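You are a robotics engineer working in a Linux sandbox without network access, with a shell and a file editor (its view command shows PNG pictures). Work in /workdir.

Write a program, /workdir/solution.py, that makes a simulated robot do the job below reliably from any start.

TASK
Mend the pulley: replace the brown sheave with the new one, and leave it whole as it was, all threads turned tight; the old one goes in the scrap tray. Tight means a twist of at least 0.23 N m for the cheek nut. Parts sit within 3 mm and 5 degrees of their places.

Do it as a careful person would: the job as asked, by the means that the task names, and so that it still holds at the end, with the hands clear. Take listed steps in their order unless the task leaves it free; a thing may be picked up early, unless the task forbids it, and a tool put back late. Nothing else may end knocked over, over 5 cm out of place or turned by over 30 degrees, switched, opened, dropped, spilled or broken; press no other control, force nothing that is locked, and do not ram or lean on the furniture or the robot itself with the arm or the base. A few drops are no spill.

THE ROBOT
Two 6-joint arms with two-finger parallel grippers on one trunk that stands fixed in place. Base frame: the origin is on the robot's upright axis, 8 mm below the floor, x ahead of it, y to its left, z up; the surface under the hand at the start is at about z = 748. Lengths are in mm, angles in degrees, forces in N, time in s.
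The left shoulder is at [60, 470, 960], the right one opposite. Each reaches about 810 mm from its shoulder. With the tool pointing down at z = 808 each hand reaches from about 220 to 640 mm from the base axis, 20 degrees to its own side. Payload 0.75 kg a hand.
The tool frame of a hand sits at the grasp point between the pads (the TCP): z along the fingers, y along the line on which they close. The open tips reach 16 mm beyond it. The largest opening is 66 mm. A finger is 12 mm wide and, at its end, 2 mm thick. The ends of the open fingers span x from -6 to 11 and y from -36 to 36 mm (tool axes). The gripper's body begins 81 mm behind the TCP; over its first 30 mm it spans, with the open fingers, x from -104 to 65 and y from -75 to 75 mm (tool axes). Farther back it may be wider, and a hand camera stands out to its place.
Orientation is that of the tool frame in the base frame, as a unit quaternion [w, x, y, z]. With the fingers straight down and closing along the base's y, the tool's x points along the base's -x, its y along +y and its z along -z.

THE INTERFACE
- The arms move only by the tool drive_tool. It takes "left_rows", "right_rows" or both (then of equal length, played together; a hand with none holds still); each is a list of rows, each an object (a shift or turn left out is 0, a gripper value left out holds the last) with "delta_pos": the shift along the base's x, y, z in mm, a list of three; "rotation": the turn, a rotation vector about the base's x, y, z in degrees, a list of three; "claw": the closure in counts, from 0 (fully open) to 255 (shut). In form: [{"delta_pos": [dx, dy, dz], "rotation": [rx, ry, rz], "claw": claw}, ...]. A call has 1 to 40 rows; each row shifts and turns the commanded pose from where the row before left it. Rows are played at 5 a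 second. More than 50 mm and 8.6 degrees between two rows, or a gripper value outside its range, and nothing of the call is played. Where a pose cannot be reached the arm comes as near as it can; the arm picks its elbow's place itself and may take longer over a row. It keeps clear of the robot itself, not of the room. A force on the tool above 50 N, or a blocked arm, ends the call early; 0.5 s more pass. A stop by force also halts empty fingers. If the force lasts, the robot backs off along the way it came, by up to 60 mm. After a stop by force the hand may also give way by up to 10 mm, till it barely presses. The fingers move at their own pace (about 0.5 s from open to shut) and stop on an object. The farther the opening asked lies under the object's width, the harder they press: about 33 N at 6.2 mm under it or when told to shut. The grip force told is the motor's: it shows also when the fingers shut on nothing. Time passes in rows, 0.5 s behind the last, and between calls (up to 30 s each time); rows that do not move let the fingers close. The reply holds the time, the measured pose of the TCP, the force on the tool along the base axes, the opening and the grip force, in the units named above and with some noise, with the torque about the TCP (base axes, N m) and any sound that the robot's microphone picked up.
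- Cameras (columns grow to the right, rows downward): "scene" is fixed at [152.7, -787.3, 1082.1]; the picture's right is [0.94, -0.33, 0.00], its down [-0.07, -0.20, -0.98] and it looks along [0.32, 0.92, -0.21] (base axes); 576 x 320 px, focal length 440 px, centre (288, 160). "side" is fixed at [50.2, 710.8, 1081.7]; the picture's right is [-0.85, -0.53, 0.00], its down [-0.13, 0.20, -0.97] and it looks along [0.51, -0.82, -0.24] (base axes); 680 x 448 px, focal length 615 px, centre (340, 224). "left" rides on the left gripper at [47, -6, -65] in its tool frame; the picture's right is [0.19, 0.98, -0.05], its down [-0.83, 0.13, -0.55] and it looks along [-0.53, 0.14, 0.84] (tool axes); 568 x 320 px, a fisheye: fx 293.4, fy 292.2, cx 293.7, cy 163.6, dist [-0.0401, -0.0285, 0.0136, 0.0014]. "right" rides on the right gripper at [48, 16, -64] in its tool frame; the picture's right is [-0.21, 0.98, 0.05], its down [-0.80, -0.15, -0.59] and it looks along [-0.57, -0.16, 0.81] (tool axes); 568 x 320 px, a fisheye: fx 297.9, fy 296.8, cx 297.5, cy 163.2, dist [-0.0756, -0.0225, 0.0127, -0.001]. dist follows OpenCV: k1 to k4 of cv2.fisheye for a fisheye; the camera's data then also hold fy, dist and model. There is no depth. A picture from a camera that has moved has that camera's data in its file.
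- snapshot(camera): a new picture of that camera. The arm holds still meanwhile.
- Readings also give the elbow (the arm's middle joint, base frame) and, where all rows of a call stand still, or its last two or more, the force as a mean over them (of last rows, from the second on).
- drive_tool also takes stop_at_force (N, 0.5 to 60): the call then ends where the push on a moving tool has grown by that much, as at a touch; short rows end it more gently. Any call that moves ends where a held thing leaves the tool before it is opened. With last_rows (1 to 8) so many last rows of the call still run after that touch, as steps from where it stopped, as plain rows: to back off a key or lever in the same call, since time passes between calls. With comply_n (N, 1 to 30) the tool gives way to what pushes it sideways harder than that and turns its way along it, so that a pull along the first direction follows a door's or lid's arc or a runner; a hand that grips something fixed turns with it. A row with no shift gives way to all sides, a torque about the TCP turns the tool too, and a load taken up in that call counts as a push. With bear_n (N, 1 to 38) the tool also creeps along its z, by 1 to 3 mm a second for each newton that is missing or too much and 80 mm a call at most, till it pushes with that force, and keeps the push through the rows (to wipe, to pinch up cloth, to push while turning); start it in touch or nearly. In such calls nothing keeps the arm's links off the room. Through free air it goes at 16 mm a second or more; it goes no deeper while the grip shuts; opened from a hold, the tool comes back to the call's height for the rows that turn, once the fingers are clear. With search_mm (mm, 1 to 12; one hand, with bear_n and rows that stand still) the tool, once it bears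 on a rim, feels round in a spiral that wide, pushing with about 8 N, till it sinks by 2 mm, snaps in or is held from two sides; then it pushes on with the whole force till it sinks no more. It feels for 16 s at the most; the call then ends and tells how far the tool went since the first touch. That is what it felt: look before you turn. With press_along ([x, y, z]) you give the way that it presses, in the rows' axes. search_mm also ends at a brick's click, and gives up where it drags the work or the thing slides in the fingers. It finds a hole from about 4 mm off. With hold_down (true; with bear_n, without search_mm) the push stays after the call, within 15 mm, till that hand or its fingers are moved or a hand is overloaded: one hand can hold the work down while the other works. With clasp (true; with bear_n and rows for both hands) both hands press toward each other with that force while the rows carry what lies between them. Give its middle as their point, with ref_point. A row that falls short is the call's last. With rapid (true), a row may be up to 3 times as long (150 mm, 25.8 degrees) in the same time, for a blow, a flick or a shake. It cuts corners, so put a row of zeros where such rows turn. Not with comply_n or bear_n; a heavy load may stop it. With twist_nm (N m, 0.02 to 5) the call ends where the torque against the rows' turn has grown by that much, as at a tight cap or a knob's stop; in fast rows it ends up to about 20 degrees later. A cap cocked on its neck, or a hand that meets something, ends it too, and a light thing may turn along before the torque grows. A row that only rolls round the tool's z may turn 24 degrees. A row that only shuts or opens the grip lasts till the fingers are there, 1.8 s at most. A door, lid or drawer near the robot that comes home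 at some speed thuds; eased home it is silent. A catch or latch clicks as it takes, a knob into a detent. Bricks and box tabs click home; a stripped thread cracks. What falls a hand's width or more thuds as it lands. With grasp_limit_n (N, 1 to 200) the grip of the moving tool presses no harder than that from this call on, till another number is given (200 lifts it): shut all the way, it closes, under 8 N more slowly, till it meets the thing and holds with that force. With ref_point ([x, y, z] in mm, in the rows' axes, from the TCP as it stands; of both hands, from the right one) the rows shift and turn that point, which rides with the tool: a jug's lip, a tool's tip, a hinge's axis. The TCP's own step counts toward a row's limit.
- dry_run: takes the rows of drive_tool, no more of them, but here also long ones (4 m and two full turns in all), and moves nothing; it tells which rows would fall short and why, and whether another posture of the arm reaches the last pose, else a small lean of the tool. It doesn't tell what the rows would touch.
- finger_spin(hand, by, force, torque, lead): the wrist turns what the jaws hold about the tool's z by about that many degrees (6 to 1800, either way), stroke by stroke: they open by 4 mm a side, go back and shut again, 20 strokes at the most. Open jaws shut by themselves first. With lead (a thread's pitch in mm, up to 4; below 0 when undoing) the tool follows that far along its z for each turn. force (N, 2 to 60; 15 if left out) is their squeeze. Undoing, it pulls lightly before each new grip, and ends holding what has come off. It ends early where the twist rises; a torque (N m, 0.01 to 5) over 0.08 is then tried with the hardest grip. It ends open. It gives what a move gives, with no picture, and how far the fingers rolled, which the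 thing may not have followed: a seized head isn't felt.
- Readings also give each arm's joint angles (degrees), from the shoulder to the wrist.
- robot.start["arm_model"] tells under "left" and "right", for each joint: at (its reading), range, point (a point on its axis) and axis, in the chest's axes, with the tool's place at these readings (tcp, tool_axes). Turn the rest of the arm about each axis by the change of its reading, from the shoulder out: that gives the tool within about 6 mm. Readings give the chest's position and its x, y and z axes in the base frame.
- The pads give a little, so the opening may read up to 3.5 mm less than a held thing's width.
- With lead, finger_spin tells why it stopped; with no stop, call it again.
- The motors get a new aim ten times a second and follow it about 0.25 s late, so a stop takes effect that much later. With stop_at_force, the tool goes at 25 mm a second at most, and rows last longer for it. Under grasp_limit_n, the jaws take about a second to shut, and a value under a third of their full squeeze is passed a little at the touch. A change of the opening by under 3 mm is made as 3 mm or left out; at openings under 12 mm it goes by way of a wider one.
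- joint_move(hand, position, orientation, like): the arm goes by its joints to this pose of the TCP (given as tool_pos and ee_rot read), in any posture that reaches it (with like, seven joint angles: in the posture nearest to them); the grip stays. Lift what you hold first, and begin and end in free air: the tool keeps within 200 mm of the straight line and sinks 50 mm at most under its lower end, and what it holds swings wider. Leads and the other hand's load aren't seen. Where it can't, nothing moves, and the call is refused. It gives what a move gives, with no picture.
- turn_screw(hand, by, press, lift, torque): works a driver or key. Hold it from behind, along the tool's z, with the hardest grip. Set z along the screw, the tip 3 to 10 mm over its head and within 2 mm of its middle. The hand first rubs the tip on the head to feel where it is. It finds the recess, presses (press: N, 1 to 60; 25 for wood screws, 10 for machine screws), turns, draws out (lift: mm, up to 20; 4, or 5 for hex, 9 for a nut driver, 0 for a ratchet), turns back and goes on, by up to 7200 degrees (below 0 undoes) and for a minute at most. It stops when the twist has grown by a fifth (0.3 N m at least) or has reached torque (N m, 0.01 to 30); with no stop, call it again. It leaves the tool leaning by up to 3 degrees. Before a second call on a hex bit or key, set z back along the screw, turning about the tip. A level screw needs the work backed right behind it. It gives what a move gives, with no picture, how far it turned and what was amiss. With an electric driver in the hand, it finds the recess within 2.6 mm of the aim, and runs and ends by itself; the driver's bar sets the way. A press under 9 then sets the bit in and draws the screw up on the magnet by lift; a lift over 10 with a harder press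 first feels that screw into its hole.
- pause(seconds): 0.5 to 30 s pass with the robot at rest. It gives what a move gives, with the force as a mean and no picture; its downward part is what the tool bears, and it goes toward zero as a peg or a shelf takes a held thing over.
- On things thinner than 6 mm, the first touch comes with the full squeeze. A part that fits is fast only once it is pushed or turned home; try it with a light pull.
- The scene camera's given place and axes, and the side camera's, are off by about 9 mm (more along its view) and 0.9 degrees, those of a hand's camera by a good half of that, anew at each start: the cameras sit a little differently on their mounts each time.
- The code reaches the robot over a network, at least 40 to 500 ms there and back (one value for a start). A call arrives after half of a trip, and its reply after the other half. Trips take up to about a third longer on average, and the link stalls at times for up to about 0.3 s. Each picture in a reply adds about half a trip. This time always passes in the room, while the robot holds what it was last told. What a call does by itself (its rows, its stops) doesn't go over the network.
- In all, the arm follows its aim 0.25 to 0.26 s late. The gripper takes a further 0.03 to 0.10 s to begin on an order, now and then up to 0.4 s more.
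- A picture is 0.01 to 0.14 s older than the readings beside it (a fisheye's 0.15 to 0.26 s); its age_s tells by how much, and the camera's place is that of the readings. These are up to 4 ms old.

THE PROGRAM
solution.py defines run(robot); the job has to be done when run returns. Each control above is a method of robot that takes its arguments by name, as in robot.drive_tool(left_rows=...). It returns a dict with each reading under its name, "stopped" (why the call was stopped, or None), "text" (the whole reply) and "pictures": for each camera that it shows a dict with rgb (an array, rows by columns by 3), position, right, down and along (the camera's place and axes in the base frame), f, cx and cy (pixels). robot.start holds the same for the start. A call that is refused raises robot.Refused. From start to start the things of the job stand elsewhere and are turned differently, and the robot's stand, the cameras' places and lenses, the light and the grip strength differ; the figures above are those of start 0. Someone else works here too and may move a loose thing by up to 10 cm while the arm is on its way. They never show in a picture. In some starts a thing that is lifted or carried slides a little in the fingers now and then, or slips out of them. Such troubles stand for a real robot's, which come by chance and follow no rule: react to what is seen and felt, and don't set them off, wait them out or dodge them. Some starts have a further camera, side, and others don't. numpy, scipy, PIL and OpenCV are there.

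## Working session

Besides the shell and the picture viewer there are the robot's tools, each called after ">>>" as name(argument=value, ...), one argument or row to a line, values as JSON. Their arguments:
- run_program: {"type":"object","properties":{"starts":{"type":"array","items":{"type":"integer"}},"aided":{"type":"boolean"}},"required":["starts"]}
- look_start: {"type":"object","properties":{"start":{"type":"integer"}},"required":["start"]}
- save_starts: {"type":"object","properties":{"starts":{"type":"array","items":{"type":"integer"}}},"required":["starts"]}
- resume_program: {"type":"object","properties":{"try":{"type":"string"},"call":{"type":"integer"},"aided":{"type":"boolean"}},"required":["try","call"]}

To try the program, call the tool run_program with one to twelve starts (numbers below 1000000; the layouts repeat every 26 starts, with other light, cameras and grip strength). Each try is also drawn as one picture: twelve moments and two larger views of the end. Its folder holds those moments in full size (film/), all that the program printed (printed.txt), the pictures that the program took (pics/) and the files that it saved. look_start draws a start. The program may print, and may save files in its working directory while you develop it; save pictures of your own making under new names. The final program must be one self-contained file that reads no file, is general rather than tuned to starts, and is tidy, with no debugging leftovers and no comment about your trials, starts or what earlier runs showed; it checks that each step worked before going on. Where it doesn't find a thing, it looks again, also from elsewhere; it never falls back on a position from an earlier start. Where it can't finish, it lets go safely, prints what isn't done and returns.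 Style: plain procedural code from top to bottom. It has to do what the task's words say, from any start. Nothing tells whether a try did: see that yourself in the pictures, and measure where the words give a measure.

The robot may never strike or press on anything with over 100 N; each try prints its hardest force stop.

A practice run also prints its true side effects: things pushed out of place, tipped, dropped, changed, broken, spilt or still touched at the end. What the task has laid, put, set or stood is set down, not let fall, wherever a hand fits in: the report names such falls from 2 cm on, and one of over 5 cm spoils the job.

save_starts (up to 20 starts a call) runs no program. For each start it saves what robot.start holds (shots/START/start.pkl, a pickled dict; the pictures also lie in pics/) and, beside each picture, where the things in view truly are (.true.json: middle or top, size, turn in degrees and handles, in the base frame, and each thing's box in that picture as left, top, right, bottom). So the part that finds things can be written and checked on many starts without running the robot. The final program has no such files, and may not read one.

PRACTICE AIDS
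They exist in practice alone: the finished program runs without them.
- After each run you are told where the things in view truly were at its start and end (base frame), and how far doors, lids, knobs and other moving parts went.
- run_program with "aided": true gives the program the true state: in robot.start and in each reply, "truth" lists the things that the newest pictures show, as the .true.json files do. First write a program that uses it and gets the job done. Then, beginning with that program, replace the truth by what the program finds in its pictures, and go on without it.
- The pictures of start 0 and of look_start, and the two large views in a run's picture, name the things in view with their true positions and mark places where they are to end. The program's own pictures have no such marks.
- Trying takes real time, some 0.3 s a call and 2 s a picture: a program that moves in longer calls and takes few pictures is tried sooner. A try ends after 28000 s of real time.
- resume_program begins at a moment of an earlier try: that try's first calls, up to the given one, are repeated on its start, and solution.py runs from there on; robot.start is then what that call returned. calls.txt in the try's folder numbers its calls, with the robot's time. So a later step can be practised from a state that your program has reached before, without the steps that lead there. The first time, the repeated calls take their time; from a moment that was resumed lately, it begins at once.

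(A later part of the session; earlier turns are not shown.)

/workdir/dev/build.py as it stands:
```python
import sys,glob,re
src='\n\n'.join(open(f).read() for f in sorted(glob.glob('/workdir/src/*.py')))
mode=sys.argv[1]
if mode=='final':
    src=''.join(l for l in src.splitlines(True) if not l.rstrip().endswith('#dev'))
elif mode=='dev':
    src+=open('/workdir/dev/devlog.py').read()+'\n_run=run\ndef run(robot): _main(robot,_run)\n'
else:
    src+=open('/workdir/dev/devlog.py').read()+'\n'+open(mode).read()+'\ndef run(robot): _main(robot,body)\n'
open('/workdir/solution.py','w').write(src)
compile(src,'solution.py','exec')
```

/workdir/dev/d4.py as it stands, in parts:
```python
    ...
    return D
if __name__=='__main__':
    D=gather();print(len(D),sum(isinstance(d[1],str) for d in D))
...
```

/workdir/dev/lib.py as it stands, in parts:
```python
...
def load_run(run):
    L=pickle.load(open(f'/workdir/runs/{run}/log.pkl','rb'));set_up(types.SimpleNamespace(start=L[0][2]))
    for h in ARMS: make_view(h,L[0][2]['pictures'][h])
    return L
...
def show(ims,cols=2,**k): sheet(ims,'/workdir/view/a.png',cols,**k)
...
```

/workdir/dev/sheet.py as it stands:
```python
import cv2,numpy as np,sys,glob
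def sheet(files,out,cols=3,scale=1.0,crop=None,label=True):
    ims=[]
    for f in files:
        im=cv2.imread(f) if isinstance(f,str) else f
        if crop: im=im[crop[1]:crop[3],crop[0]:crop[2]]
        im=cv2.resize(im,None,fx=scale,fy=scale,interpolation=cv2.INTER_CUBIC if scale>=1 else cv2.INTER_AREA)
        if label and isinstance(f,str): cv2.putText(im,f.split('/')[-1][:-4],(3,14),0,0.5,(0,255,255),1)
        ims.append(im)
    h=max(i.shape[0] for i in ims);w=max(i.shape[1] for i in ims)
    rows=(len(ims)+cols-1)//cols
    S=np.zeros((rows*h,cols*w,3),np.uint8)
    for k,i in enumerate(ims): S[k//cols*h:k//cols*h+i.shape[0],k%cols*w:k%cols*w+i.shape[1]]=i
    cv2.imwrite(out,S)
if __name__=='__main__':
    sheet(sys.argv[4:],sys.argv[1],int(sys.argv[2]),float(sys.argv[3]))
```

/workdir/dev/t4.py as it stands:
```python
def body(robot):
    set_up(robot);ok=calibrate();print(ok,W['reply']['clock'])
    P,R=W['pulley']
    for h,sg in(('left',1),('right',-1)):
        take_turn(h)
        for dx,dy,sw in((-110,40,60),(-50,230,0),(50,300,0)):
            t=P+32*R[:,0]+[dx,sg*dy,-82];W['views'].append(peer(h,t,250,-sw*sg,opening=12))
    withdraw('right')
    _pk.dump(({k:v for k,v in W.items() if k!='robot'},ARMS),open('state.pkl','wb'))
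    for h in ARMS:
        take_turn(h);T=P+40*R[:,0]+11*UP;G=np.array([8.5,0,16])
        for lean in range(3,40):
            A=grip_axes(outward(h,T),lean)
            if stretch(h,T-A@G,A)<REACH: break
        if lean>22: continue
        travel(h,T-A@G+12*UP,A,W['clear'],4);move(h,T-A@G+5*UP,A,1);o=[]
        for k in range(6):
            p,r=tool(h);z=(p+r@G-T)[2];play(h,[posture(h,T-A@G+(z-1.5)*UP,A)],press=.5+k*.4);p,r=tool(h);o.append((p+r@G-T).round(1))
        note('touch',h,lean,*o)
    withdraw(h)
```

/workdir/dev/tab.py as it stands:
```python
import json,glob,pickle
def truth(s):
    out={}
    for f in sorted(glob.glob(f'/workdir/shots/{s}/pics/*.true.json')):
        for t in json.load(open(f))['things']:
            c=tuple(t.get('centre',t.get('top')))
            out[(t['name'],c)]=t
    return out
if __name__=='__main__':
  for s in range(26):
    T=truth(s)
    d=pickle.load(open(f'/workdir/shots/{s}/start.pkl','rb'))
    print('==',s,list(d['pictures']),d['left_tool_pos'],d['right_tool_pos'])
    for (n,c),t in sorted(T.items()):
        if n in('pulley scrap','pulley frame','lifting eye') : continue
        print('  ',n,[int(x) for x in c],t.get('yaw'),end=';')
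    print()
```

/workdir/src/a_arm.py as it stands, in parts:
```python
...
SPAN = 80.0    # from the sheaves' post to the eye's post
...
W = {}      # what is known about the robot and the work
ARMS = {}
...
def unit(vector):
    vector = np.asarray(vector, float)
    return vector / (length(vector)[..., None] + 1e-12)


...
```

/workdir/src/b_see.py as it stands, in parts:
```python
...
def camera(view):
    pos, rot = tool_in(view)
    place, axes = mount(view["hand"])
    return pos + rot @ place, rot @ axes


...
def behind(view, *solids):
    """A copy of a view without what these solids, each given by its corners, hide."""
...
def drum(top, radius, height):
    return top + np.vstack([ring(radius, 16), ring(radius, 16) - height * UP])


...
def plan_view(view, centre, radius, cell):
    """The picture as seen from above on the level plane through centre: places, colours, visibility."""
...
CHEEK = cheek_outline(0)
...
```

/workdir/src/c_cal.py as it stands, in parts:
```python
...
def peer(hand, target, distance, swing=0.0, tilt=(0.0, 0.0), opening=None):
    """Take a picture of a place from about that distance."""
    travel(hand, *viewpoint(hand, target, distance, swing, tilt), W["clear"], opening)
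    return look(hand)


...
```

```bash
cd /workdir && python3 - <<'E'
p='dev/t4.py';s=open(p).read()
s=s.replace("""        for dx,dy,sw in((-110,40,60),(-50,230,0),(50,300,0)):
            t=P+32*R[:,0]+[dx,sg*dy,-82];W['views'].append(peer(h,t,250,-sw*sg,opening=12))""","""        for dx,dy,sw in((-120,50,-50),(-70,240,10),(60,280,10)):
            t=P+32*R[:,0]+[dx,sg*dy,-82];W['views'].append(peer(h,t,220,sw*sg,opening=66))""")
open(p,'w').write(s)
E
python3 dev/build.py dev/t4.py
```

```text
(no output)
```

>>> run_program(
  starts=[2,3,5,9,14,20,24,30,34,37,39,45],
  aided=true,
)

```text
start 2: the program ran to its end; ended at 137 s after 67 calls; force stops 0; side effects: none; picture: runs/012_start2/film.png
truly, at the start (base frame, mm): new sheave middle [465.0, 155.0, 757.0], turned 66.0 degrees; divider disc middle [440.0, -78.0, 791.0], turned -84.0 degrees; black sheave middle [440.0, -78.0, 805.0], turned -84.0 degrees; lifting eye middle [451.0, -187.0, 791.0], turned -84.0 degrees; upper cheek middle [443.0, -111.0, 823.0], turned -84.0 degrees; cheek nut middle [440.0, -78.0, 826.0], turned 147.0 degrees; cheek nut middle [448.0, -158.0, 825.0], turned 108.0 degrees; brown sheave middle [440.0, -78.0, 777.0], turned -84.0 degrees; pulley scrap top [430.0, -395.0, 751.0], turned -145.0 degrees; scrap tray middle [430.0, -395.0, 762.0], turned -145.0 degrees; pulley parts board middle [394.0, -411.0, 747.0], turned -90.0 degrees; pulley spanner middle [323.0, -411.0, 760.0], turned -90.0 degrees; pulley frame middle [443.0, -111.0, 797.0], turned -84.0 degrees; pulley parts board middle [462.0, 150.0, 746.0], turned -87.0 degrees; pulley jig middle [445.0, -128.0, 752.0], turned -84.0 degrees; leaflet middle [760.0, -226.0, 870.0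], turned -84.0 degrees
truly, at the end (base frame, mm): new sheave middle [465.0, 155.0, 757.0], turned 66.0 degrees; divider disc middle [440.0, -78.0, 791.0], turned -84.0 degrees; black sheave middle [440.0, -78.0, 805.0], turned -84.0 degrees; lifting eye middle [451.0, -187.0, 791.0], turned -84.0 degrees; upper cheek middle [444.0, -110.0, 823.0], turned -84.0 degrees; cheek nut middle [440.0, -78.0, 826.0], turned 147.0 degrees; cheek nut middle [448.0, -158.0, 825.0], turned 108.0 degrees; brown sheave middle [440.0, -78.0, 777.0], turned -84.0 degrees; pulley scrap top [430.0, -395.0, 751.0], turned -145.0 degrees; pulley spanner middle [323.0, -411.0, 760.0], turned -90.0 degrees; pulley parts board middle [394.0, -411.0, 747.0], turned -90.0 degrees; scrap tray middle [430.0, -395.0, 762.0], turned -145.0 degrees; pulley parts board middle [462.0, 150.0, 746.0], turned -87.0 degrees; green work t-shirt middle [479.0, 415.0, 779.0], its own corners (two of the hem, then the upper outer ends) [[347.0, 469.0, 739.0], [481.0, 433.0, 739.0], [387.0, 345.0, 740.0], [416.0, 499.0, 739.0]], the middle of its top edge [617.0, 394.0, 747.0], 13% lying open; pulley frame middle [443.0, -111.0, 797.0], turned -84.0 degrees; pulley jig middle [445.0, -128.0, 752.0], turned -84.0 degrees
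True 96.3

start 3: the program ran to its end; ended at 142 s after 68 calls; force stops 0; side effects: none; picture: runs/012_start3/film.png
truly, at the start (base frame, mm): new sheave middle [323.0, 260.0, 758.0], turned 53.0 degrees; divider disc middle [449.0, 86.0, 792.0], turned -83.0 degrees; black sheave middle [449.0, 86.0, 806.0], turned -83.0 degrees; lifting eye middle [462.0, -23.0, 792.0], turned -83.0 degrees; upper cheek middle [453.0, 53.0, 824.0], turned -83.0 degrees; cheek nut middle [449.0, 86.0, 825.0], turned -83.0 degrees; cheek nut middle [458.0, 6.0, 827.0], turned -19.0 degrees; brown sheave middle [449.0, 86.0, 778.0], turned -83.0 degrees; pulley scrap top [515.0, -200.0, 752.0], turned -44.0 degrees; pulley parts board middle [416.0, 282.0, 747.0], turned -83.0 degrees; pulley frame middle [453.0, 53.0, 798.0], turned -83.0 degrees; pulley spanner middle [398.0, -247.0, 761.0], turned -76.0 degrees; pulley parts board middle [466.0, -230.0, 748.0], turned -76.0 degrees; pulley jig middle [455.0, 36.0, 753.0], turned -83.0 degrees; scrap tray middle [515.0, -200.0, 763.0], turned -44.0 degrees; leaflet middle [711.0, 56.0, 872.0], turned -84.0 degrees
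truly, at the end (base frame, mm): new sheave middle [323.0, 260.0, 758.0], turned 53.0 degrees; divider disc middle [449.0, 86.0, 792.0], turned -83.0 degrees; black sheave middle [449.0, 86.0, 806.0], turned -83.0 degrees; lifting eye middle [462.0, -23.0, 792.0], turned -83.0 degrees; upper cheek middle [453.0, 53.0, 824.0], turned -83.0 degrees; cheek nut middle [449.0, 86.0, 825.0], turned -83.0 degrees; cheek nut middle [458.0, 6.0, 827.0], turned -19.0 degrees; brown sheave middle [449.0, 86.0, 778.0], turned -83.0 degrees; pulley scrap top [515.0, -200.0, 752.0], turned -44.0 degrees; pulley spanner middle [398.0, -247.0, 761.0], turned -76.0 degrees; pulley parts board middle [416.0, 282.0, 747.0], turned -83.0 degrees; pulley parts board middle [466.0, -230.0, 748.0], turned -76.0 degrees; green work t-shirt middle [363.0, 581.0, 780.0], its own corners (two of the hem, then the upper outer ends) [[223.0, 608.0, 741.0], [362.0, 599.0, 740.0], [287.0, 495.0, 742.0], [285.0, 651.0, 740.0]], the middle of its top edge [503.0, 589.0, 748.0], 13% lying open; scrap tray middle [515.0, -200.0, 763.0], turned -44.0 degrees; pulley frame middle [453.0, 53.0, 798.0], turned -83.0 degrees; pulley jig middle [455.0, 36.0, 753.0], turned -83.0 degrees
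True 99.9

start 5: the program ran to its end; ended at 145 s after 69 calls; force stops 0; side effects: none; picture: runs/012_start5/film.png
truly, at the start (base frame, mm): new sheave middle [455.0, 226.0, 752.0], turned 171.0 degrees; divider disc middle [491.0, 104.0, 786.0], turned -89.0 degrees; black sheave middle [491.0, 104.0, 800.0], turned -89.0 degrees; lifting eye middle [492.0, -6.0, 786.0], turned -89.0 degrees; upper cheek middle [491.0, 71.0, 818.0], turned -89.0 degrees; cheek nut middle [491.0, 104.0, 819.0], turned -89.0 degrees; cheek nut middle [492.0, 24.0, 819.0], turned -89.0 degrees; brown sheave middle [491.0, 104.0, 772.0], turned -89.0 degrees; pulley scrap top [482.0, -192.0, 746.0], turned 76.0 degrees; pulley spanner middle [380.0, -194.0, 754.0], turned -96.0 degrees; scrap tray middle [482.0, -192.0, 757.0], turned 76.0 degrees; pulley parts board middle [450.0, -201.0, 742.0], turned -96.0 degrees; pulley frame middle [491.0, 71.0, 792.0], turned -89.0 degrees; pulley parts board middle [487.0, 324.0, 741.0], turned -100.0 degrees; pulley jig middle [492.0, 54.0, 747.0], turned -89.0 degrees
truly, at the end (base frame, mm): new sheave middle [455.0, 226.0, 752.0], turned 171.0 degrees; divider disc middle [491.0, 104.0, 786.0], turned -89.0 degrees; black sheave middle [491.0, 104.0, 800.0], turned -89.0 degrees; lifting eye middle [493.0, -6.0, 786.0], turned -89.0 degrees; upper cheek middle [492.0, 71.0, 818.0], turned -89.0 degrees; cheek nut middle [491.0, 104.0, 819.0], turned -89.0 degrees; cheek nut middle [492.0, 24.0, 819.0], turned -89.0 degrees; brown sheave middle [491.0, 104.0, 772.0], turned -89.0 degrees; pulley scrap top [482.0, -192.0, 746.0], turned 76.0 degrees; pulley spanner middle [380.0, -194.0, 754.0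], turned -96.0 degrees; pulley parts board middle [450.0, -201.0, 742.0], turned -96.0 degrees; scrap tray middle [482.0, -192.0, 757.0], turned 76.0 degrees; pulley parts board middle [487.0, 324.0, 741.0], turned -100.0 degrees; green work t-shirt middle [517.0, 603.0, 774.0], its own corners (two of the hem, then the upper outer ends) [[384.0, 655.0, 734.0], [518.0, 621.0, 734.0], [427.0, 531.0, 735.0], [452.0, 685.0, 734.0]], the middle of its top edge [656.0, 586.0, 742.0], 13% lying open; pulley frame middle [492.0, 71.0, 792.0], turned -89.0 degrees
True 101.2

start 9: the program ran to its end; ended at 157 s after 68 calls; force stops 0; side effects: none; picture: runs/012_start9/film.png
truly, at the start (base frame, mm): new sheave middle [408.0, 307.0, 755.0], turned 120.0 degrees; divider disc middle [466.0, 103.0, 789.0], turned -104.0 degrees; black sheave middle [466.0, 103.0, 803.0], turned -104.0 degrees; lifting eye middle [440.0, -4.0, 789.0], turned -104.0 degrees; upper cheek middle [459.0, 71.0, 821.0], turned -104.0 degrees; cheek nut middle [466.0, 103.0, 824.0], turned 121.0 degrees; cheek nut middle [447.0, 25.0, 822.0], turned -104.0 degrees; brown sheave middle [466.0, 103.0, 775.0], turned -104.0 degrees; pulley scrap top [485.0, -223.0, 749.0], turned -56.0 degrees; pulley frame middle [459.0, 71.0, 795.0], turned -104.0 degrees; pulley spanner middle [376.0, -230.0, 758.0], turned -92.0 degrees; pulley jig middle [455.0, 54.0, 750.0], turned -104.0 degrees; pulley parts board middle [446.0, -232.0, 745.0], turned -92.0 degrees; pulley parts board middle [466.0, 327.0, 744.0], turned -88.0 degrees; scrap tray middle [485.0, -223.0, 760.0], turned -56.0 degrees
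truly, at the end (base frame, mm): new sheave middle [408.0, 307.0, 755.0], turned 120.0 degrees; divider disc middle [467.0, 102.0, 789.0], turned -104.0 degrees; black sheave middle [467.0, 102.0, 803.0], turned -104.0 degrees; lifting eye middle [441.0, -4.0, 789.0], turned -104.0 degrees; upper cheek middle [459.0, 71.0, 821.0], turned -104.0 degrees; cheek nut middle [467.0, 102.0, 824.0], turned 121.0 degrees; cheek nut middle [448.0, 24.0, 822.0], turned -104.0 degrees; brown sheave middle [467.0, 102.0, 775.0], turned -104.0 degrees; pulley scrap top [485.0, -223.0, 749.0], turned -56.0 degrees; pulley spanner middle [376.0, -230.0, 758.0], turned -92.0 degrees; pulley parts board middle [446.0, -232.0, 745.0], turned -92.0 degrees; scrap tray middle [485.0, -223.0, 760.0], turned -56.0 degrees; pulley parts board middle [466.0, 327.0, 744.0], turned -88.0 degrees; green work t-shirt middle [432.0, 595.0, 777.0], its own corners (two of the hem, then the upper outer ends) [[295.0, 633.0, 738.0], [432.0, 613.0, 737.0], [350.0, 515.0, 739.0], [359.0, 671.0, 737.0]], the middle of its top edge [572.0, 592.0, 745.0], 13% lying open; pulley frame middle [459.0, 71.0, 795.0], turned -104.0 degrees; pulley jig middle [455.0, 54.0, 750.0], turned -104.0 degrees
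True 109.8

start 14: the program ran to its end; ended at 147 s after 68 calls; force stops 0; side effects: none; picture: runs/012_start14/film.png
truly, at the start (base frame, mm): new sheave middle [485.0, 263.0, 755.0], turned 177.0 degrees; divider disc middle [446.0, 110.0, 789.0], turned -94.0 degrees; black sheave middle [446.0, 110.0, 803.0], turned -94.0 degrees; lifting eye middle [439.0, 1.0, 789.0], turned -94.0 degrees; upper cheek middle [444.0, 78.0, 821.0], turned -94.0 degrees; cheek nut middle [446.0, 110.0, 823.0], turned 115.0 degrees; cheek nut middle [441.0, 30.0, 822.0], turned -94.0 degrees; brown sheave middle [446.0, 110.0, 775.0], turned -94.0 degrees; pulley scrap top [517.0, -195.0, 749.0], turned -38.0 degrees; pulley frame middle [444.0, 78.0, 795.0], turned -94.0 degrees; pulley spanner middle [399.0, -201.0, 758.0], turned -92.0 degrees; pulley jig middle [443.0, 61.0, 750.0], turned -94.0 degrees; pulley parts board middle [469.0, -204.0, 745.0], turned -92.0 degrees; pulley parts board middle [454.0, 355.0, 744.0], turned -90.0 degrees; scrap tray middle [517.0, -195.0, 760.0], turned -38.0 degrees
truly, at the end (base frame, mm): new sheave middle [485.0, 263.0, 755.0], turned 177.0 degrees; divider disc middle [446.0, 110.0, 789.0], turned -94.0 degrees; black sheave middle [446.0, 110.0, 803.0], turned -94.0 degrees; lifting eye middle [439.0, 1.0, 789.0], turned -94.0 degrees; upper cheek middle [444.0, 78.0, 821.0], turned -94.0 degrees; cheek nut middle [446.0, 110.0, 823.0], turned 115.0 degrees; cheek nut middle [441.0, 30.0, 822.0], turned -94.0 degrees; brown sheave middle [446.0, 110.0, 775.0], turned -94.0 degrees; pulley scrap top [517.0, -195.0, 749.0], turned -38.0 degrees; pulley spanner middle [399.0, -201.0,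 758.0], turned -92.0 degrees; pulley parts board middle [454.0, 355.0, 744.0], turned -90.0 degrees; pulley parts board middle [469.0, -204.0, 745.0], turned -92.0 degrees; scrap tray middle [517.0, -195.0, 760.0], turned -38.0 degrees; green work t-shirt middle [427.0, 612.0, 777.0], its own corners (two of the hem, then the upper outer ends) [[289.0, 650.0, 738.0], [426.0, 631.0, 737.0], [344.0, 532.0, 739.0], [354.0, 688.0, 737.0]], the middle of its top edge [567.0, 610.0, 745.0], 13% lying open; pulley frame middle [444.0, 78.0, 795.0], turned -94.0 degrees; pulley jig middle [443.0, 61.0, 750.0], turned -94.0 degrees
True 103.1

start 20: the program ran to its end; ended at 161 s after 67 calls; force stops 0; side effects: none; picture: runs/012_start20/film.png
truly, at the start (base frame, mm): new sheave middle [385.0, 102.0, 754.0], turned 96.0 degrees; divider disc middle [425.0, -69.0, 788.0], turned -85.0 degrees; black sheave middle [425.0, -69.0, 802.0], turned -85.0 degrees; lifting eye middle [435.0, -178.0, 788.0], turned -85.0 degrees; upper cheek middle [428.0, -101.0, 821.0], turned -85.0 degrees; cheek nut middle [425.0, -69.0, 821.0], turned -85.0 degrees; cheek nut middle [433.0, -148.0, 822.0], turned 28.0 degrees; brown sheave middle [425.0, -69.0, 774.0], turned -85.0 degrees; pulley scrap top [455.0, -430.0, 748.0], turned -144.0 degrees; scrap tray middle [455.0, -430.0, 759.0], turned -144.0 degrees; pulley parts board middle [405.0, -410.0, 745.0], turned -90.0 degrees; pulley spanner middle [335.0, -410.0, 757.0], turned -90.0 degrees; pulley frame middle [428.0, -101.0, 794.0], turned -85.0 degrees; pulley jig middle [430.0, -118.0, 750.0], turned -85.0 degrees; leaflet middle [729.0, -276.0, 868.0], turned -101.0 degrees; pulley parts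 board middle [482.0, 144.0, 744.0], turned -97.0 degrees
truly, at the end (base frame, mm): new sheave middle [385.0, 102.0, 754.0], turned 96.0 degrees; divider disc middle [426.0, -69.0, 788.0], turned -85.0 degrees; black sheave middle [426.0, -69.0, 802.0], turned -85.0 degrees; lifting eye middle [435.0, -178.0, 788.0], turned -85.0 degrees; upper cheek middle [428.0, -101.0, 821.0], turned -85.0 degrees; cheek nut middle [426.0, -69.0, 821.0], turned -85.0 degrees; cheek nut middle [433.0, -148.0, 822.0], turned 28.0 degrees; brown sheave middle [426.0, -69.0, 774.0], turned -85.0 degrees; pulley spanner middle [335.0, -410.0, 757.0], turned -90.0 degrees; pulley parts board middle [405.0, -410.0, 745.0], turned -90.0 degrees; scrap tray middle [455.0, -430.0, 759.0], turned -144.0 degrees; pulley parts board middle [482.0, 144.0, 744.0], turned -97.0 degrees; green work t-shirt middle [494.0, 420.0, 776.0], its own corners (two of the hem, then the upper outer ends) [[364.0, 478.0, 737.0], [497.0, 438.0, 737.0], [401.0, 353.0, 738.0], [433.0, 506.0, 736.0]], the middle of its top edge [632.0, 397.0, 744.0], 13% lying open; pulley frame middle [428.0, -101.0, 794.0], turned -85.0 degrees; pulley jig middle [430.0, -118.0, 750.0], turned -85.0 degrees
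True 112.4

start 24: the program ran to its end; ended at 147 s after 70 calls; force stops 0; side effects: none; picture: runs/012_start24/film.png
truly, at the start (base frame, mm): new sheave middle [316.0, 215.0, 763.0], turned -35.0 degrees; divider disc middle [488.0, 131.0, 801.0], turned -94.0 degrees; black sheave middle [488.0, 131.0, 815.0], turned -94.0 degrees; lifting eye middle [480.0, 22.0, 801.0], turned -94.0 degrees; upper cheek middle [486.0, 99.0, 833.0], turned -94.0 degrees; cheek nut middle [488.0, 131.0, 835.0], turned 92.0 degrees; cheek nut middle [482.0, 51.0, 837.0], turned -144.0 degrees; brown sheave middle [488.0, 131.0, 787.0], turned -94.0 degrees; pulley scrap top [578.0, -199.0, 761.0], turned -110.0 degrees; pulley frame middle [486.0, 99.0, 807.0], turned -94.0 degrees; pulley jig middle [485.0, 82.0, 762.0], turned -94.0 degrees; pulley spanner middle [468.0, -201.0, 770.0], turned -78.0 degrees; pulley parts board middle [460.0, 365.0, 756.0], turned -90.0 degrees; pulley parts board middle [536.0, -186.0, 757.0], turned -78.0 degrees; scrap tray middle [578.0, -199.0, 772.0], turned -110.0 degrees
truly, at the end (base frame, mm): new sheave middle [316.0, 215.0, 763.0], turned -35.0 degrees; divider disc middle [488.0, 131.0, 801.0], turned -94.0 degrees; black sheave middle [488.0, 131.0, 815.0], turned -94.0 degrees; lifting eye middle [480.0, 22.0, 801.0], turned -94.0 degrees; upper cheek middle [486.0, 99.0, 833.0], turned -94.0 degrees; cheek nut middle [488.0, 131.0, 835.0], turned 92.0 degrees; cheek nut middle [482.0, 51.0, 837.0], turned -144.0 degrees; brown sheave middle [488.0, 131.0, 787.0], turned -94.0 degrees; pulley scrap top [578.0, -199.0, 761.0], turned -110.0 degrees; pulley spanner middle [468.0, -201.0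, 770.0], turned -78.0 degrees; pulley parts board middle [460.0, 365.0, 756.0], turned -90.0 degrees; green work t-shirt middle [445.0, 627.0, 789.0], its own corners (two of the hem, then the upper outer ends) [[307.0, 661.0, 750.0], [444.0, 645.0, 749.0], [365.0, 545.0, 751.0], [370.0, 701.0, 749.0]], the middle of its top edge [585.0, 628.0, 757.0], 13% lying open; pulley parts board middle [536.0, -186.0, 757.0], turned -78.0 degrees; scrap tray middle [578.0, -199.0, 772.0], turned -110.0 degrees; pulley frame middle [486.0, 98.0, 807.0], turned -94.0 degrees; pulley jig middle [485.0, 82.0, 762.0], turned -94.0 degrees
True 101.4

start 30: the program ran to its end; ended at 138 s after 71 calls; force stops 0; side effects: none; picture: runs/012_start30/film.png
truly, at the start (base frame, mm): new sheave middle [327.0, 193.0, 751.0], turned -148.0 degrees; divider disc middle [427.0, -40.0, 785.0], turned -76.0 degrees; black sheave middle [427.0, -40.0, 799.0], turned -76.0 degrees; lifting eye middle [454.0, -146.0, 785.0], turned -76.0 degrees; upper cheek middle [435.0, -72.0, 817.0], turned -76.0 degrees; cheek nut middle [427.0, -40.0, 818.0], turned -76.0 degrees; cheek nut middle [447.0, -118.0, 818.0], turned -76.0 degrees; brown sheave middle [427.0, -40.0, 771.0], turned -76.0 degrees; pulley scrap top [493.0, -366.0, 745.0], turned 174.0 degrees; pulley spanner middle [369.0, -357.0, 753.0], turned -96.0 degrees; pulley parts board middle [439.0, -365.0, 741.0], turned -96.0 degrees; scrap tray middle [493.0, -366.0, 756.0], turned 174.0 degrees; pulley parts board middle [442.0, 198.0, 740.0], turned -88.0 degrees; pulley frame middle [435.0, -72.0, 791.0], turned -76.0 degrees; pulley jig middle [439.0, -88.0, 746.0], turned -76.0 degrees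; leaflet middle [727.0, -163.0, 864.0], turned -85.0 degrees
truly, at the end (base frame, mm): new sheave middle [327.0, 193.0, 751.0], turned -148.0 degrees; divider disc middle [427.0, -40.0, 785.0], turned -76.0 degrees; black sheave middle [427.0, -40.0, 799.0], turned -76.0 degrees; lifting eye middle [454.0, -146.0, 785.0], turned -76.0 degrees; upper cheek middle [435.0, -72.0, 817.0], turned -76.0 degrees; cheek nut middle [427.0, -40.0, 818.0], turned -76.0 degrees; cheek nut middle [447.0, -118.0, 818.0], turned -76.0 degrees; brown sheave middle [427.0, -40.0, 771.0], turned -76.0 degrees; pulley scrap top [493.0, -366.0, 745.0], turned 174.0 degrees; pulley spanner middle [369.0, -357.0, 753.0], turned -96.0 degrees; pulley parts board middle [442.0, 198.0, 740.0], turned -88.0 degrees; pulley parts board middle [439.0, -365.0, 741.0], turned -96.0 degrees; scrap tray middle [493.0, -366.0, 756.0], turned 174.0 degrees; green work t-shirt middle [443.0, 469.0, 773.0], its own corners (two of the hem, then the upper outer ends) [[307.0, 513.0, 733.0], [443.0, 488.0, 733.0], [357.0, 393.0, 734.0], [373.0, 548.0, 733.0]], the middle of its top edge [582.0, 460.0, 741.0], 13% lying open; pulley frame middle [435.0, -72.0, 791.0], turned -76.0 degrees; pulley jig middle [439.0, -88.0, 746.0], turned -76.0 degrees
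True 95.2

start 34: the program ran to its end; ended at 143 s after 69 calls; force stops 0; side effects: none; picture: runs/012_start34/film.png
truly, at the start (base frame, mm): new sheave middle [335.0, 284.0, 757.0], turned -23.0 degrees; divider disc middle [464.0, 170.0, 791.0], turned -75.0 degrees; black sheave middle [464.0, 170.0, 805.0], turned -75.0 degrees; lifting eye middle [492.0, 64.0, 791.0], turned -75.0 degrees; upper cheek middle [472.0, 139.0, 823.0], turned -75.0 degrees; cheek nut middle [464.0, 170.0, 824.0], turned -75.0 degrees; cheek nut middle [484.0, 93.0, 824.0], turned -75.0 degrees; brown sheave middle [464.0, 170.0, 777.0], turned -75.0 degrees; pulley scrap top [501.0, -142.0, 751.0], turned 76.0 degrees; pulley spanner middle [401.0, -156.0, 760.0], turned -84.0 degrees; pulley frame middle [472.0, 139.0, 797.0], turned -75.0 degrees; pulley jig middle [477.0, 123.0, 752.0], turned -75.0 degrees; pulley parts board middle [471.0, -149.0, 747.0], turned -85.0 degrees; scrap tray middle [501.0, -142.0, 762.0], turned 76.0 degrees; pulley parts board middle [431.0, 405.0, 746.0], turned -81.0 degrees
truly, at the end (base frame, mm): new sheave middle [335.0, 284.0, 757.0], turned -23.0 degrees; divider disc middle [464.0, 170.0, 791.0], turned -75.0 degrees; black sheave middle [464.0, 170.0, 805.0], turned -75.0 degrees; lifting eye middle [492.0, 64.0, 791.0], turned -75.0 degrees; upper cheek middle [472.0, 139.0, 823.0], turned -75.0 degrees; cheek nut middle [464.0, 170.0, 824.0], turned -75.0 degrees; cheek nut middle [484.0, 93.0, 824.0], turned -75.0 degrees; brown sheave middle [464.0, 170.0, 777.0], turned -75.0 degrees; pulley scrap top [501.0, -142.0, 751.0], turned 76.0 degrees; pulley spanner middle [401.0, -156.0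, 760.0], turned -84.0 degrees; pulley parts board middle [431.0, 405.0, 746.0], turned -81.0 degrees; pulley parts board middle [471.0, -149.0, 747.0], turned -85.0 degrees; scrap tray middle [501.0, -142.0, 762.0], turned 76.0 degrees; green work t-shirt middle [419.0, 659.0, 779.0], its own corners (two of the hem, then the upper outer ends) [[280.0, 690.0, 739.0], [418.0, 677.0, 739.0], [341.0, 575.0, 740.0], [342.0, 731.0, 739.0]], the middle of its top edge [559.0, 663.0, 747.0], 13% lying open; pulley frame middle [472.0, 139.0, 797.0], turned -75.0 degrees; pulley jig middle [477.0, 123.0, 752.0], turned -75.0 degrees
True 99.8

start 37: the program ran to its end; ended at 164 s after 74 calls; force stops 0; side effects: none; picture: runs/012_start37/film.png
truly, at the start (base frame, mm): new sheave middle [302.0, 214.0, 762.0], turned -134.0 degrees; divider disc middle [430.0, 148.0, 796.0], turned -88.0 degrees; black sheave middle [430.0, 148.0, 810.0], turned -88.0 degrees; lifting eye middle [434.0, 38.0, 796.0], turned -88.0 degrees; upper cheek middle [431.0, 115.0, 828.0], turned -88.0 degrees; cheek nut middle [430.0, 148.0, 830.0], turned -143.0 degrees; cheek nut middle [433.0, 68.0, 832.0], turned 168.0 degrees; brown sheave middle [430.0, 148.0, 782.0], turned -88.0 degrees; pulley scrap top [474.0, -199.0, 756.0], turned 170.0 degrees; pulley spanner middle [367.0, -218.0, 765.0], turned -85.0 degrees; pulley frame middle [431.0, 115.0, 802.0], turned -88.0 degrees; scrap tray middle [474.0, -199.0, 767.0], turned 170.0 degrees; pulley jig middle [432.0, 98.0, 757.0], turned -88.0 degrees; pulley parts board middle [437.0, -212.0, 752.0], turned -85.0 degrees; pulley parts board middle [397.0, 359.0, 751.0], turned -79.0 degrees; green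 work t-shirt middle [387.0, 627.0, 784.0], its own corners (two of the hem, then the upper outer ends) [[249.0, 659.0, 745.0], [386.0, 645.0, 744.0], [308.0, 543.0, 746.0], [312.0, 699.0, 744.0]], the middle of its top edge [527.0, 629.0, 752.0], 13% lying open
truly, at the end (base frame, mm): new sheave middle [302.0, 214.0, 762.0], turned -134.0 degrees; divider disc middle [430.0, 148.0, 796.0], turned -88.0 degrees; black sheave middle [430.0, 148.0, 810.0], turned -88.0 degrees; lifting eye middle [434.0, 38.0, 796.0], turned -88.0 degrees; upper cheek middle [431.0, 116.0, 828.0], turned -88.0 degrees; cheek nut middle [430.0, 148.0, 830.0], turned -143.0 degrees; cheek nut middle [433.0, 68.0, 832.0], turned 168.0 degrees; brown sheave middle [430.0, 148.0, 782.0], turned -88.0 degrees; pulley scrap top [474.0, -199.0, 756.0], turned 170.0 degrees; pulley spanner middle [367.0, -218.0, 765.0], turned -85.0 degrees; pulley parts board middle [397.0, 359.0, 751.0], turned -79.0 degrees; pulley parts board middle [437.0, -212.0, 752.0], turned -85.0 degrees; scrap tray middle [474.0, -199.0, 767.0], turned 170.0 degrees; green work t-shirt middle [387.0, 627.0, 784.0], its own corners (two of the hem, then the upper outer ends) [[249.0, 659.0, 745.0], [386.0, 645.0, 744.0], [308.0, 543.0, 746.0], [312.0, 699.0, 744.0]], the middle of its top edge [527.0, 629.0, 752.0], 13% lying open; pulley frame middle [431.0, 115.0, 802.0], turned -88.0 degrees; pulley jig middle [432.0, 98.0, 757.0], turned -88.0 degrees
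True 122.6

start 39: the program ran to its end; ended at 152 s after 77 calls; force stops 0; side effects: none; picture: runs/012_start39/film.png
truly, at the start (base frame, mm): new sheave middle [330.0, 248.0, 752.0], turned 120.0 degrees; divider disc middle [466.0, 31.0, 786.0], turned -91.0 degrees; black sheave middle [466.0, 31.0, 800.0], turned -91.0 degrees; lifting eye middle [465.0, -79.0, 786.0], turned -91.0 degrees; upper cheek middle [466.0, -2.0, 818.0], turned -91.0 degrees; cheek nut middle [466.0, 31.0, 819.0], turned -91.0 degrees; cheek nut middle [465.0, -49.0, 821.0], turned -164.0 degrees; brown sheave middle [466.0, 31.0, 772.0], turned -91.0 degrees; pulley scrap top [475.0, -284.0, 746.0], turned -45.0 degrees; pulley frame middle [466.0, -2.0, 792.0], turned -91.0 degrees; pulley spanner middle [354.0, -274.0, 755.0], turned -91.0 degrees; pulley jig middle [466.0, -19.0, 747.0], turned -91.0 degrees; pulley parts board middle [424.0, -276.0, 742.0], turned -91.0 degrees; scrap tray middle [475.0, -284.0, 757.0], turned -45.0 degrees; pulley parts board middle [448.0, 253.0, 741.0], turned -90.0 degrees
truly, at the end (base frame, mm): new sheave middle [330.0, 248.0, 752.0], turned 120.0 degrees; divider disc middle [466.0, 31.0, 786.0], turned -91.0 degrees; black sheave middle [466.0, 31.0, 800.0], turned -91.0 degrees; lifting eye middle [465.0, -79.0, 786.0], turned -91.0 degrees; upper cheek middle [466.0, -2.0, 818.0], turned -91.0 degrees; cheek nut middle [466.0, 31.0, 819.0], turned -91.0 degrees; cheek nut middle [465.0, -49.0, 821.0], turned -164.0 degrees; brown sheave middle [466.0, 31.0, 772.0], turned -91.0 degrees; pulley scrap top [475.0, -284.0, 746.0], turned -45.0 degrees; pulley spanner middle [354.0, -274.0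, 755.0], turned -91.0 degrees; pulley parts board middle [424.0, -276.0, 742.0], turned -91.0 degrees; scrap tray middle [475.0, -284.0, 757.0], turned -45.0 degrees; pulley parts board middle [448.0, 253.0, 741.0], turned -90.0 degrees; green work t-shirt middle [464.0, 549.0, 774.0], its own corners (two of the hem, then the upper outer ends) [[330.0, 595.0, 734.0], [465.0, 567.0, 734.0], [377.0, 474.0, 735.0], [397.0, 629.0, 734.0]], the middle of its top edge [604.0, 537.0, 742.0], 13% lying open; pulley frame middle [466.0, -2.0, 792.0], turned -91.0 degrees; pulley jig middle [466.0, -19.0, 747.0], turned -91.0 degrees
True 98.2

start 45: the program ran to its end; ended at 154 s after 69 calls; force stops 0; side effects: none; picture: runs/012_start45/film.png
truly, at the start (base frame, mm): new sheave middle [468.0, 188.0, 755.0], turned 39.0 degrees; divider disc middle [416.0, -91.0, 789.0], turned -78.0 degrees; black sheave middle [416.0, -91.0, 803.0], turned -78.0 degrees; lifting eye middle [440.0, -198.0, 789.0], turned -78.0 degrees; upper cheek middle [423.0, -122.0, 821.0], turned -78.0 degrees; cheek nut middle [416.0, -91.0, 822.0], turned -78.0 degrees; cheek nut middle [434.0, -169.0, 822.0], turned 36.0 degrees; brown sheave middle [416.0, -91.0, 775.0], turned -78.0 degrees; pulley scrap top [448.0, -404.0, 749.0], turned 112.0 degrees; pulley frame middle [423.0, -122.0, 795.0], turned -78.0 degrees; pulley jig middle [427.0, -139.0, 750.0], turned -78.0 degrees; pulley parts board middle [491.0, 158.0, 744.0], turned -98.0 degrees; pulley spanner middle [313.0, -407.0, 758.0], turned -96.0 degrees; pulley parts board middle [383.0, -414.0, 745.0], turned -96.0 degrees; scrap tray middle [448.0, -404.0, 760.0], turned 112.0 degrees
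truly, at the end (base frame, mm): new sheave middle [468.0, 188.0, 755.0], turned 39.0 degrees; divider disc middle [416.0, -91.0, 789.0], turned -78.0 degrees; black sheave middle [416.0, -91.0, 803.0], turned -78.0 degrees; lifting eye middle [440.0, -198.0, 789.0], turned -78.0 degrees; upper cheek middle [423.0, -122.0, 821.0], turned -78.0 degrees; cheek nut middle [416.0, -91.0, 822.0], turned -78.0 degrees; cheek nut middle [434.0, -169.0, 822.0], turned 36.0 degrees; brown sheave middle [416.0, -91.0, 775.0], turned -78.0 degrees; pulley scrap top [448.0, -404.0, 749.0], turned 112.0 degrees; pulley spanner middle [313.0, -407.0, 758.0], turned -96.0 degrees; pulley parts board middle [383.0, -414.0, 745.0], turned -96.0 degrees; scrap tray middle [448.0, -404.0, 760.0], turned 112.0 degrees; pulley parts board middle [491.0, 158.0, 744.0], turned -98.0 degrees; green work t-shirt middle [494.0, 416.0, 777.0], its own corners (two of the hem, then the upper outer ends) [[364.0, 475.0, 737.0], [496.0, 434.0, 737.0], [399.0, 350.0, 738.0], [434.0, 502.0, 737.0]], the middle of its top edge [631.0, 390.0, 745.0], 13% lying open; pulley frame middle [423.0, -122.0, 795.0], turned -78.0 degrees; pulley jig middle [427.0, -139.0, 750.0], turned -78.0 degrees
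True 106.3
```

```bash
cd /workdir; for d in runs/012_*; do echo $d $(grep -c None $d/out.txt) $(grep -E "guess" $d/out.txt | cut -c1-40); grep -E "calibrated|touch|!!|real" $d/out.txt | sed -E 's/touch (\w+ [0-9]+).*(\[[^]]*\] \[[^]]*\])$/touch \1 \2/' | cut -c1-190; done | head -70
cat > dev/d6.py <<'E'
from lib import *
S12=(2,3,5,9,14,20,24,30,34,37,39,45)
def load_state(run):
    w,a=pickle.load(open(f'/workdir/runs/{run}/state.pkl','rb'));W.clear();W.update(w);ARMS.update(a)
    L=pickle.load(open(f'/workdir/runs/{run}/log.pkl','rb'))
    T={}
    for l in L:
        for t in l[2].get('truth') or []: T.setdefault(t['name'],t)
    return T
if __name__=='__main__':
    ims=[]
    for s in S12:
        T=load_state(f'012_start{s}');P,R=W['pulley']
        solids=P+CHEEK[:,:3]@R.T,drum(P,33,57),drum(P+SPAN*R[:,0],18,57)
        acc=0;wt=0
        for v in W['views']:
            pl,col,vis=plan_view(behind(v,np.vstack(solids)),np.array([430,P[1]-40,W['table']+4]),450,1.5)
            w=vis*(unit(camera(v)[0]-pl)[...,2])**12;acc=acc+col*w[...,None];wt=wt+w
        im=(acc/(wt[...,None]+1e-9))[:,150:450].transpose(1,0,2)[::-1,::-1,::-1].astype(np.uint8).copy()
        cv2.putText(im,str(s),(3,14),0,.5,(0,255,255),1);ims.append(im)
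    show(ims,3)
E
cd dev; python3 d6.py
```

```text
runs/012_start14 0 [6] guess 0.91 [449.63 98.31 810.34]
[44] calibrated 18 0.89 [446.93 115.03 820.06] -92.9 [ 0.2 -0.2 -0.1 -1.9 1. 0.3 7.6 0.3 -7.2 -0.3 0. 0.5] [ 0. -0.2 -0.2 0.8 -0.7 1.9 -5.3 1.3 0.9 0.5 -0.2 0.1]
[67] touch left 3 [ 1.2 -0.6 1.3] [ 0.9 -0.4 1.3]
[68] real time 266.07
runs/012_start2 0 [6] guess 0.93 [431.7 -73.05 812.5 ]
[43] calibrated 18 0.9 [442.66 -79.89 821.58] -83.77 [-1.2 -0.3 -0.4 2.6 1.3 -6.4 -4.3 3.1 1.1 -0.6 -0. -0.2] [ 0.9 -0.2 0.2 -2.5 -1.1 1.9 0.5 -3.7 -6.4 0.1 -0. 0.2]
[66] touch right 3 [-0.4 0.3 0.4] [-0.3 0.3 0.4]
[67] real time 252.47
runs/012_start20 0 [6] guess 0.93 [431.12 -61.58 816.12]
[43] calibrated 18 0.94 [430.19 -75.25 818.45] -85.71 [ 0. -0. -0. 1.6 -2.3 1.6 -0.9 -0.8 4.5 -0.3 0.3 -0.2] [-1. 0. -0.4 0.1 1.6 -3. -1. -1.5 -0.9 0.2 0.4 0.1]
[66] touch right 3 [ 0.3 -0.6 0.9] [ 0.4 -0.6 0.9]
[67] real time 265.19
runs/012_start24 0 [6] guess 0.92 [488.7 136.43 822.28]
[44] calibrated 18 0.9 [494.77 129.5 832.89] -93.79 [-0.3 -0.2 -0.4 0.9 -1. 1. -0.3 0.7 -3.3 -0.1 -1. -0.2] [ 2.2 0. 0.2 -6.7 -2.4 -4.2 6. 2.1 -11.5 -0.1 0.2 -0.3]
[69] touch left 7 [ 0.6 -0.1 0.8] [ 0.6 -0.1 0.8]
[70] real time 265.21
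runs/012_start3 0 [6] guess 0.89 [456.59 89.27 814.72]
[44] calibrated 18 0.94 [452.85 85.91 820.7 ] -83.3 [-0.8 0.1 -0.4 1.4 0.2 0.3 0.9 -3.3 -4.8 -0.2 0.1 0.2] [-0.5 -0.3 0.4 0.7 -1. -1.8 -1. -4.4 2.2 -0.5 0.3 0. ]
[67] touch left 7 [-0.3 -0.1 0.9] [-0.3 -0. 0.9]
[68] real time 263.77
runs/012_start30 0 [6] guess 0.97 [412.95 -26.41 828.31]
[43] calibrated 18 0.88 [428.59 -44.19 815.28] -75.66 [ -1.5 -0.1 -0.1 4.2 0.1 -1.5 7.4 -1.6 -17. 0.2 -0.1 -0. ] [ 1.7 0.4 -0.2 -6. -0.6 1.6 0. 4. -1.9 -0.6 0. -0.4]
[70] touch right 3 [ 0. -0.3 0.6] [-0. -0.3 0.6]
[71] real time 261.03
runs/012_start34 0 [6] guess 0.93 [469.88 170.74 832.21]
[44] calibrated 18 0.94 [465.99 175.68 823.49] -74.85 [-2.6 -0.8 0. 4.3 1.8 -1.1 -7.9 3.9 9.1 0.1 -0.3 0. ] [-1.3 -0.5 -0.2 4.5 -0.2 -1.2 -5.4 -1.7 6.1 -0.4 -0.3 -0. ]
[68] touch left 3 [0. 0.4 1.3] [-0. 0.3 1.3]
[69] real time 249.35
runs/012_start37 2 [12] guess 0.79 [418.97 138.14 821.76]
[50] calibrated 16 0.86 [428.38 151.41 825.7 ] -87.54 [ 1.2 -0.1 0.2 -4.1 0.2 1.9 0.4 -0.1 -1.7 0.4 -0.3 -0.2] [-1.1 -0. -0.3 2.8 1.3 -2.1 -2.3 -2.4 -5.9 -0.3 -0.5 0.1]
[73] touch left 3 [ 0.8 -0.2 0.8] [ 1. -0.3 0.7]
[74] real time 280.55
runs/012_start39 0 [6] guess 0.82 [474.08 30.26 812.25]
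[43] calibrated 18 0.93 [467.94 32.26 816.7 ] -90.46 [ 1.3 -0. -0.2 -3.7 -0.4 -1.8 0.8 2.8 1.7 -0.5 -0. 0.1] [-0.2 -0.3 0.3 0.5 -0.5 -3.1 1.9 -2.5 0.4 -0.1 -0.2 0.1]
[67] touch left 20 [-0. -0. 1.4] [ 0.2 -0.8 1.3]
[76] touch right 17 [1. 0.7 1.1] [0.9 0.7 1.1]
[77] real time 265.53
runs/012_start45 0 [6] guess 0.89 [411.06 -85.16 821.62]
[43] calibrated 18 0.89 [414.17 -93.86 818.31] -77.8 [-0.5 -0.1 -0.2 2.2 0.8 -1.5 -8. 0.2 15.8 -0. 0.1 0.1] [-0.3 -0.4 0.3 -0.6 1.1 1.1 -2.8 0.3 5.3 0.2 -0.4 -0.1]
[68] touch right 3 [ 0.1 -0. 1.1] [ 0.2 -0. 1.1]
[69] real time 275.65
runs/012_start5 0 [6] guess 0.92 [497.3 109.22 808.38]
[44] calibrated 18 0.87 [498.78 106.52 814.77] -88.48 [-0.9 -0.2 -0. 1.5 -1. 2.9 -0.3 -3.2 -2.1 -0.6 -0.1 0.1] [-1.6 -0.6 0.5 4.9 -1.5 -0.5 7.2 -1.5 -7.6 -0. -0.5 -0.1]
[68] touch left 11 [ 0.3 -0.9 1.3] [ 0.5 -1.1 1.3]
[69] real time 255.25
runs/012_start9 1 [6] guess 0.9 [452.89 86.07 812.76]
[44] calibrated 17 0.89 [460.73 98.08 821.37] -103.48 [ 1.4 -0.2 0. -2.5 0.1 -0. -2.6 9.2 -5. -0.6 0.1 0.4] [ 2.1 0. 0.2 -7. 2. 0.1 -2.6 1.7 5. -0.3 -0.1 0.1]
[67] touch left 4 [ 0.9 -1.3 0.7] [ 0.9 -1.3 0.6]
[68] real time 264.59
```

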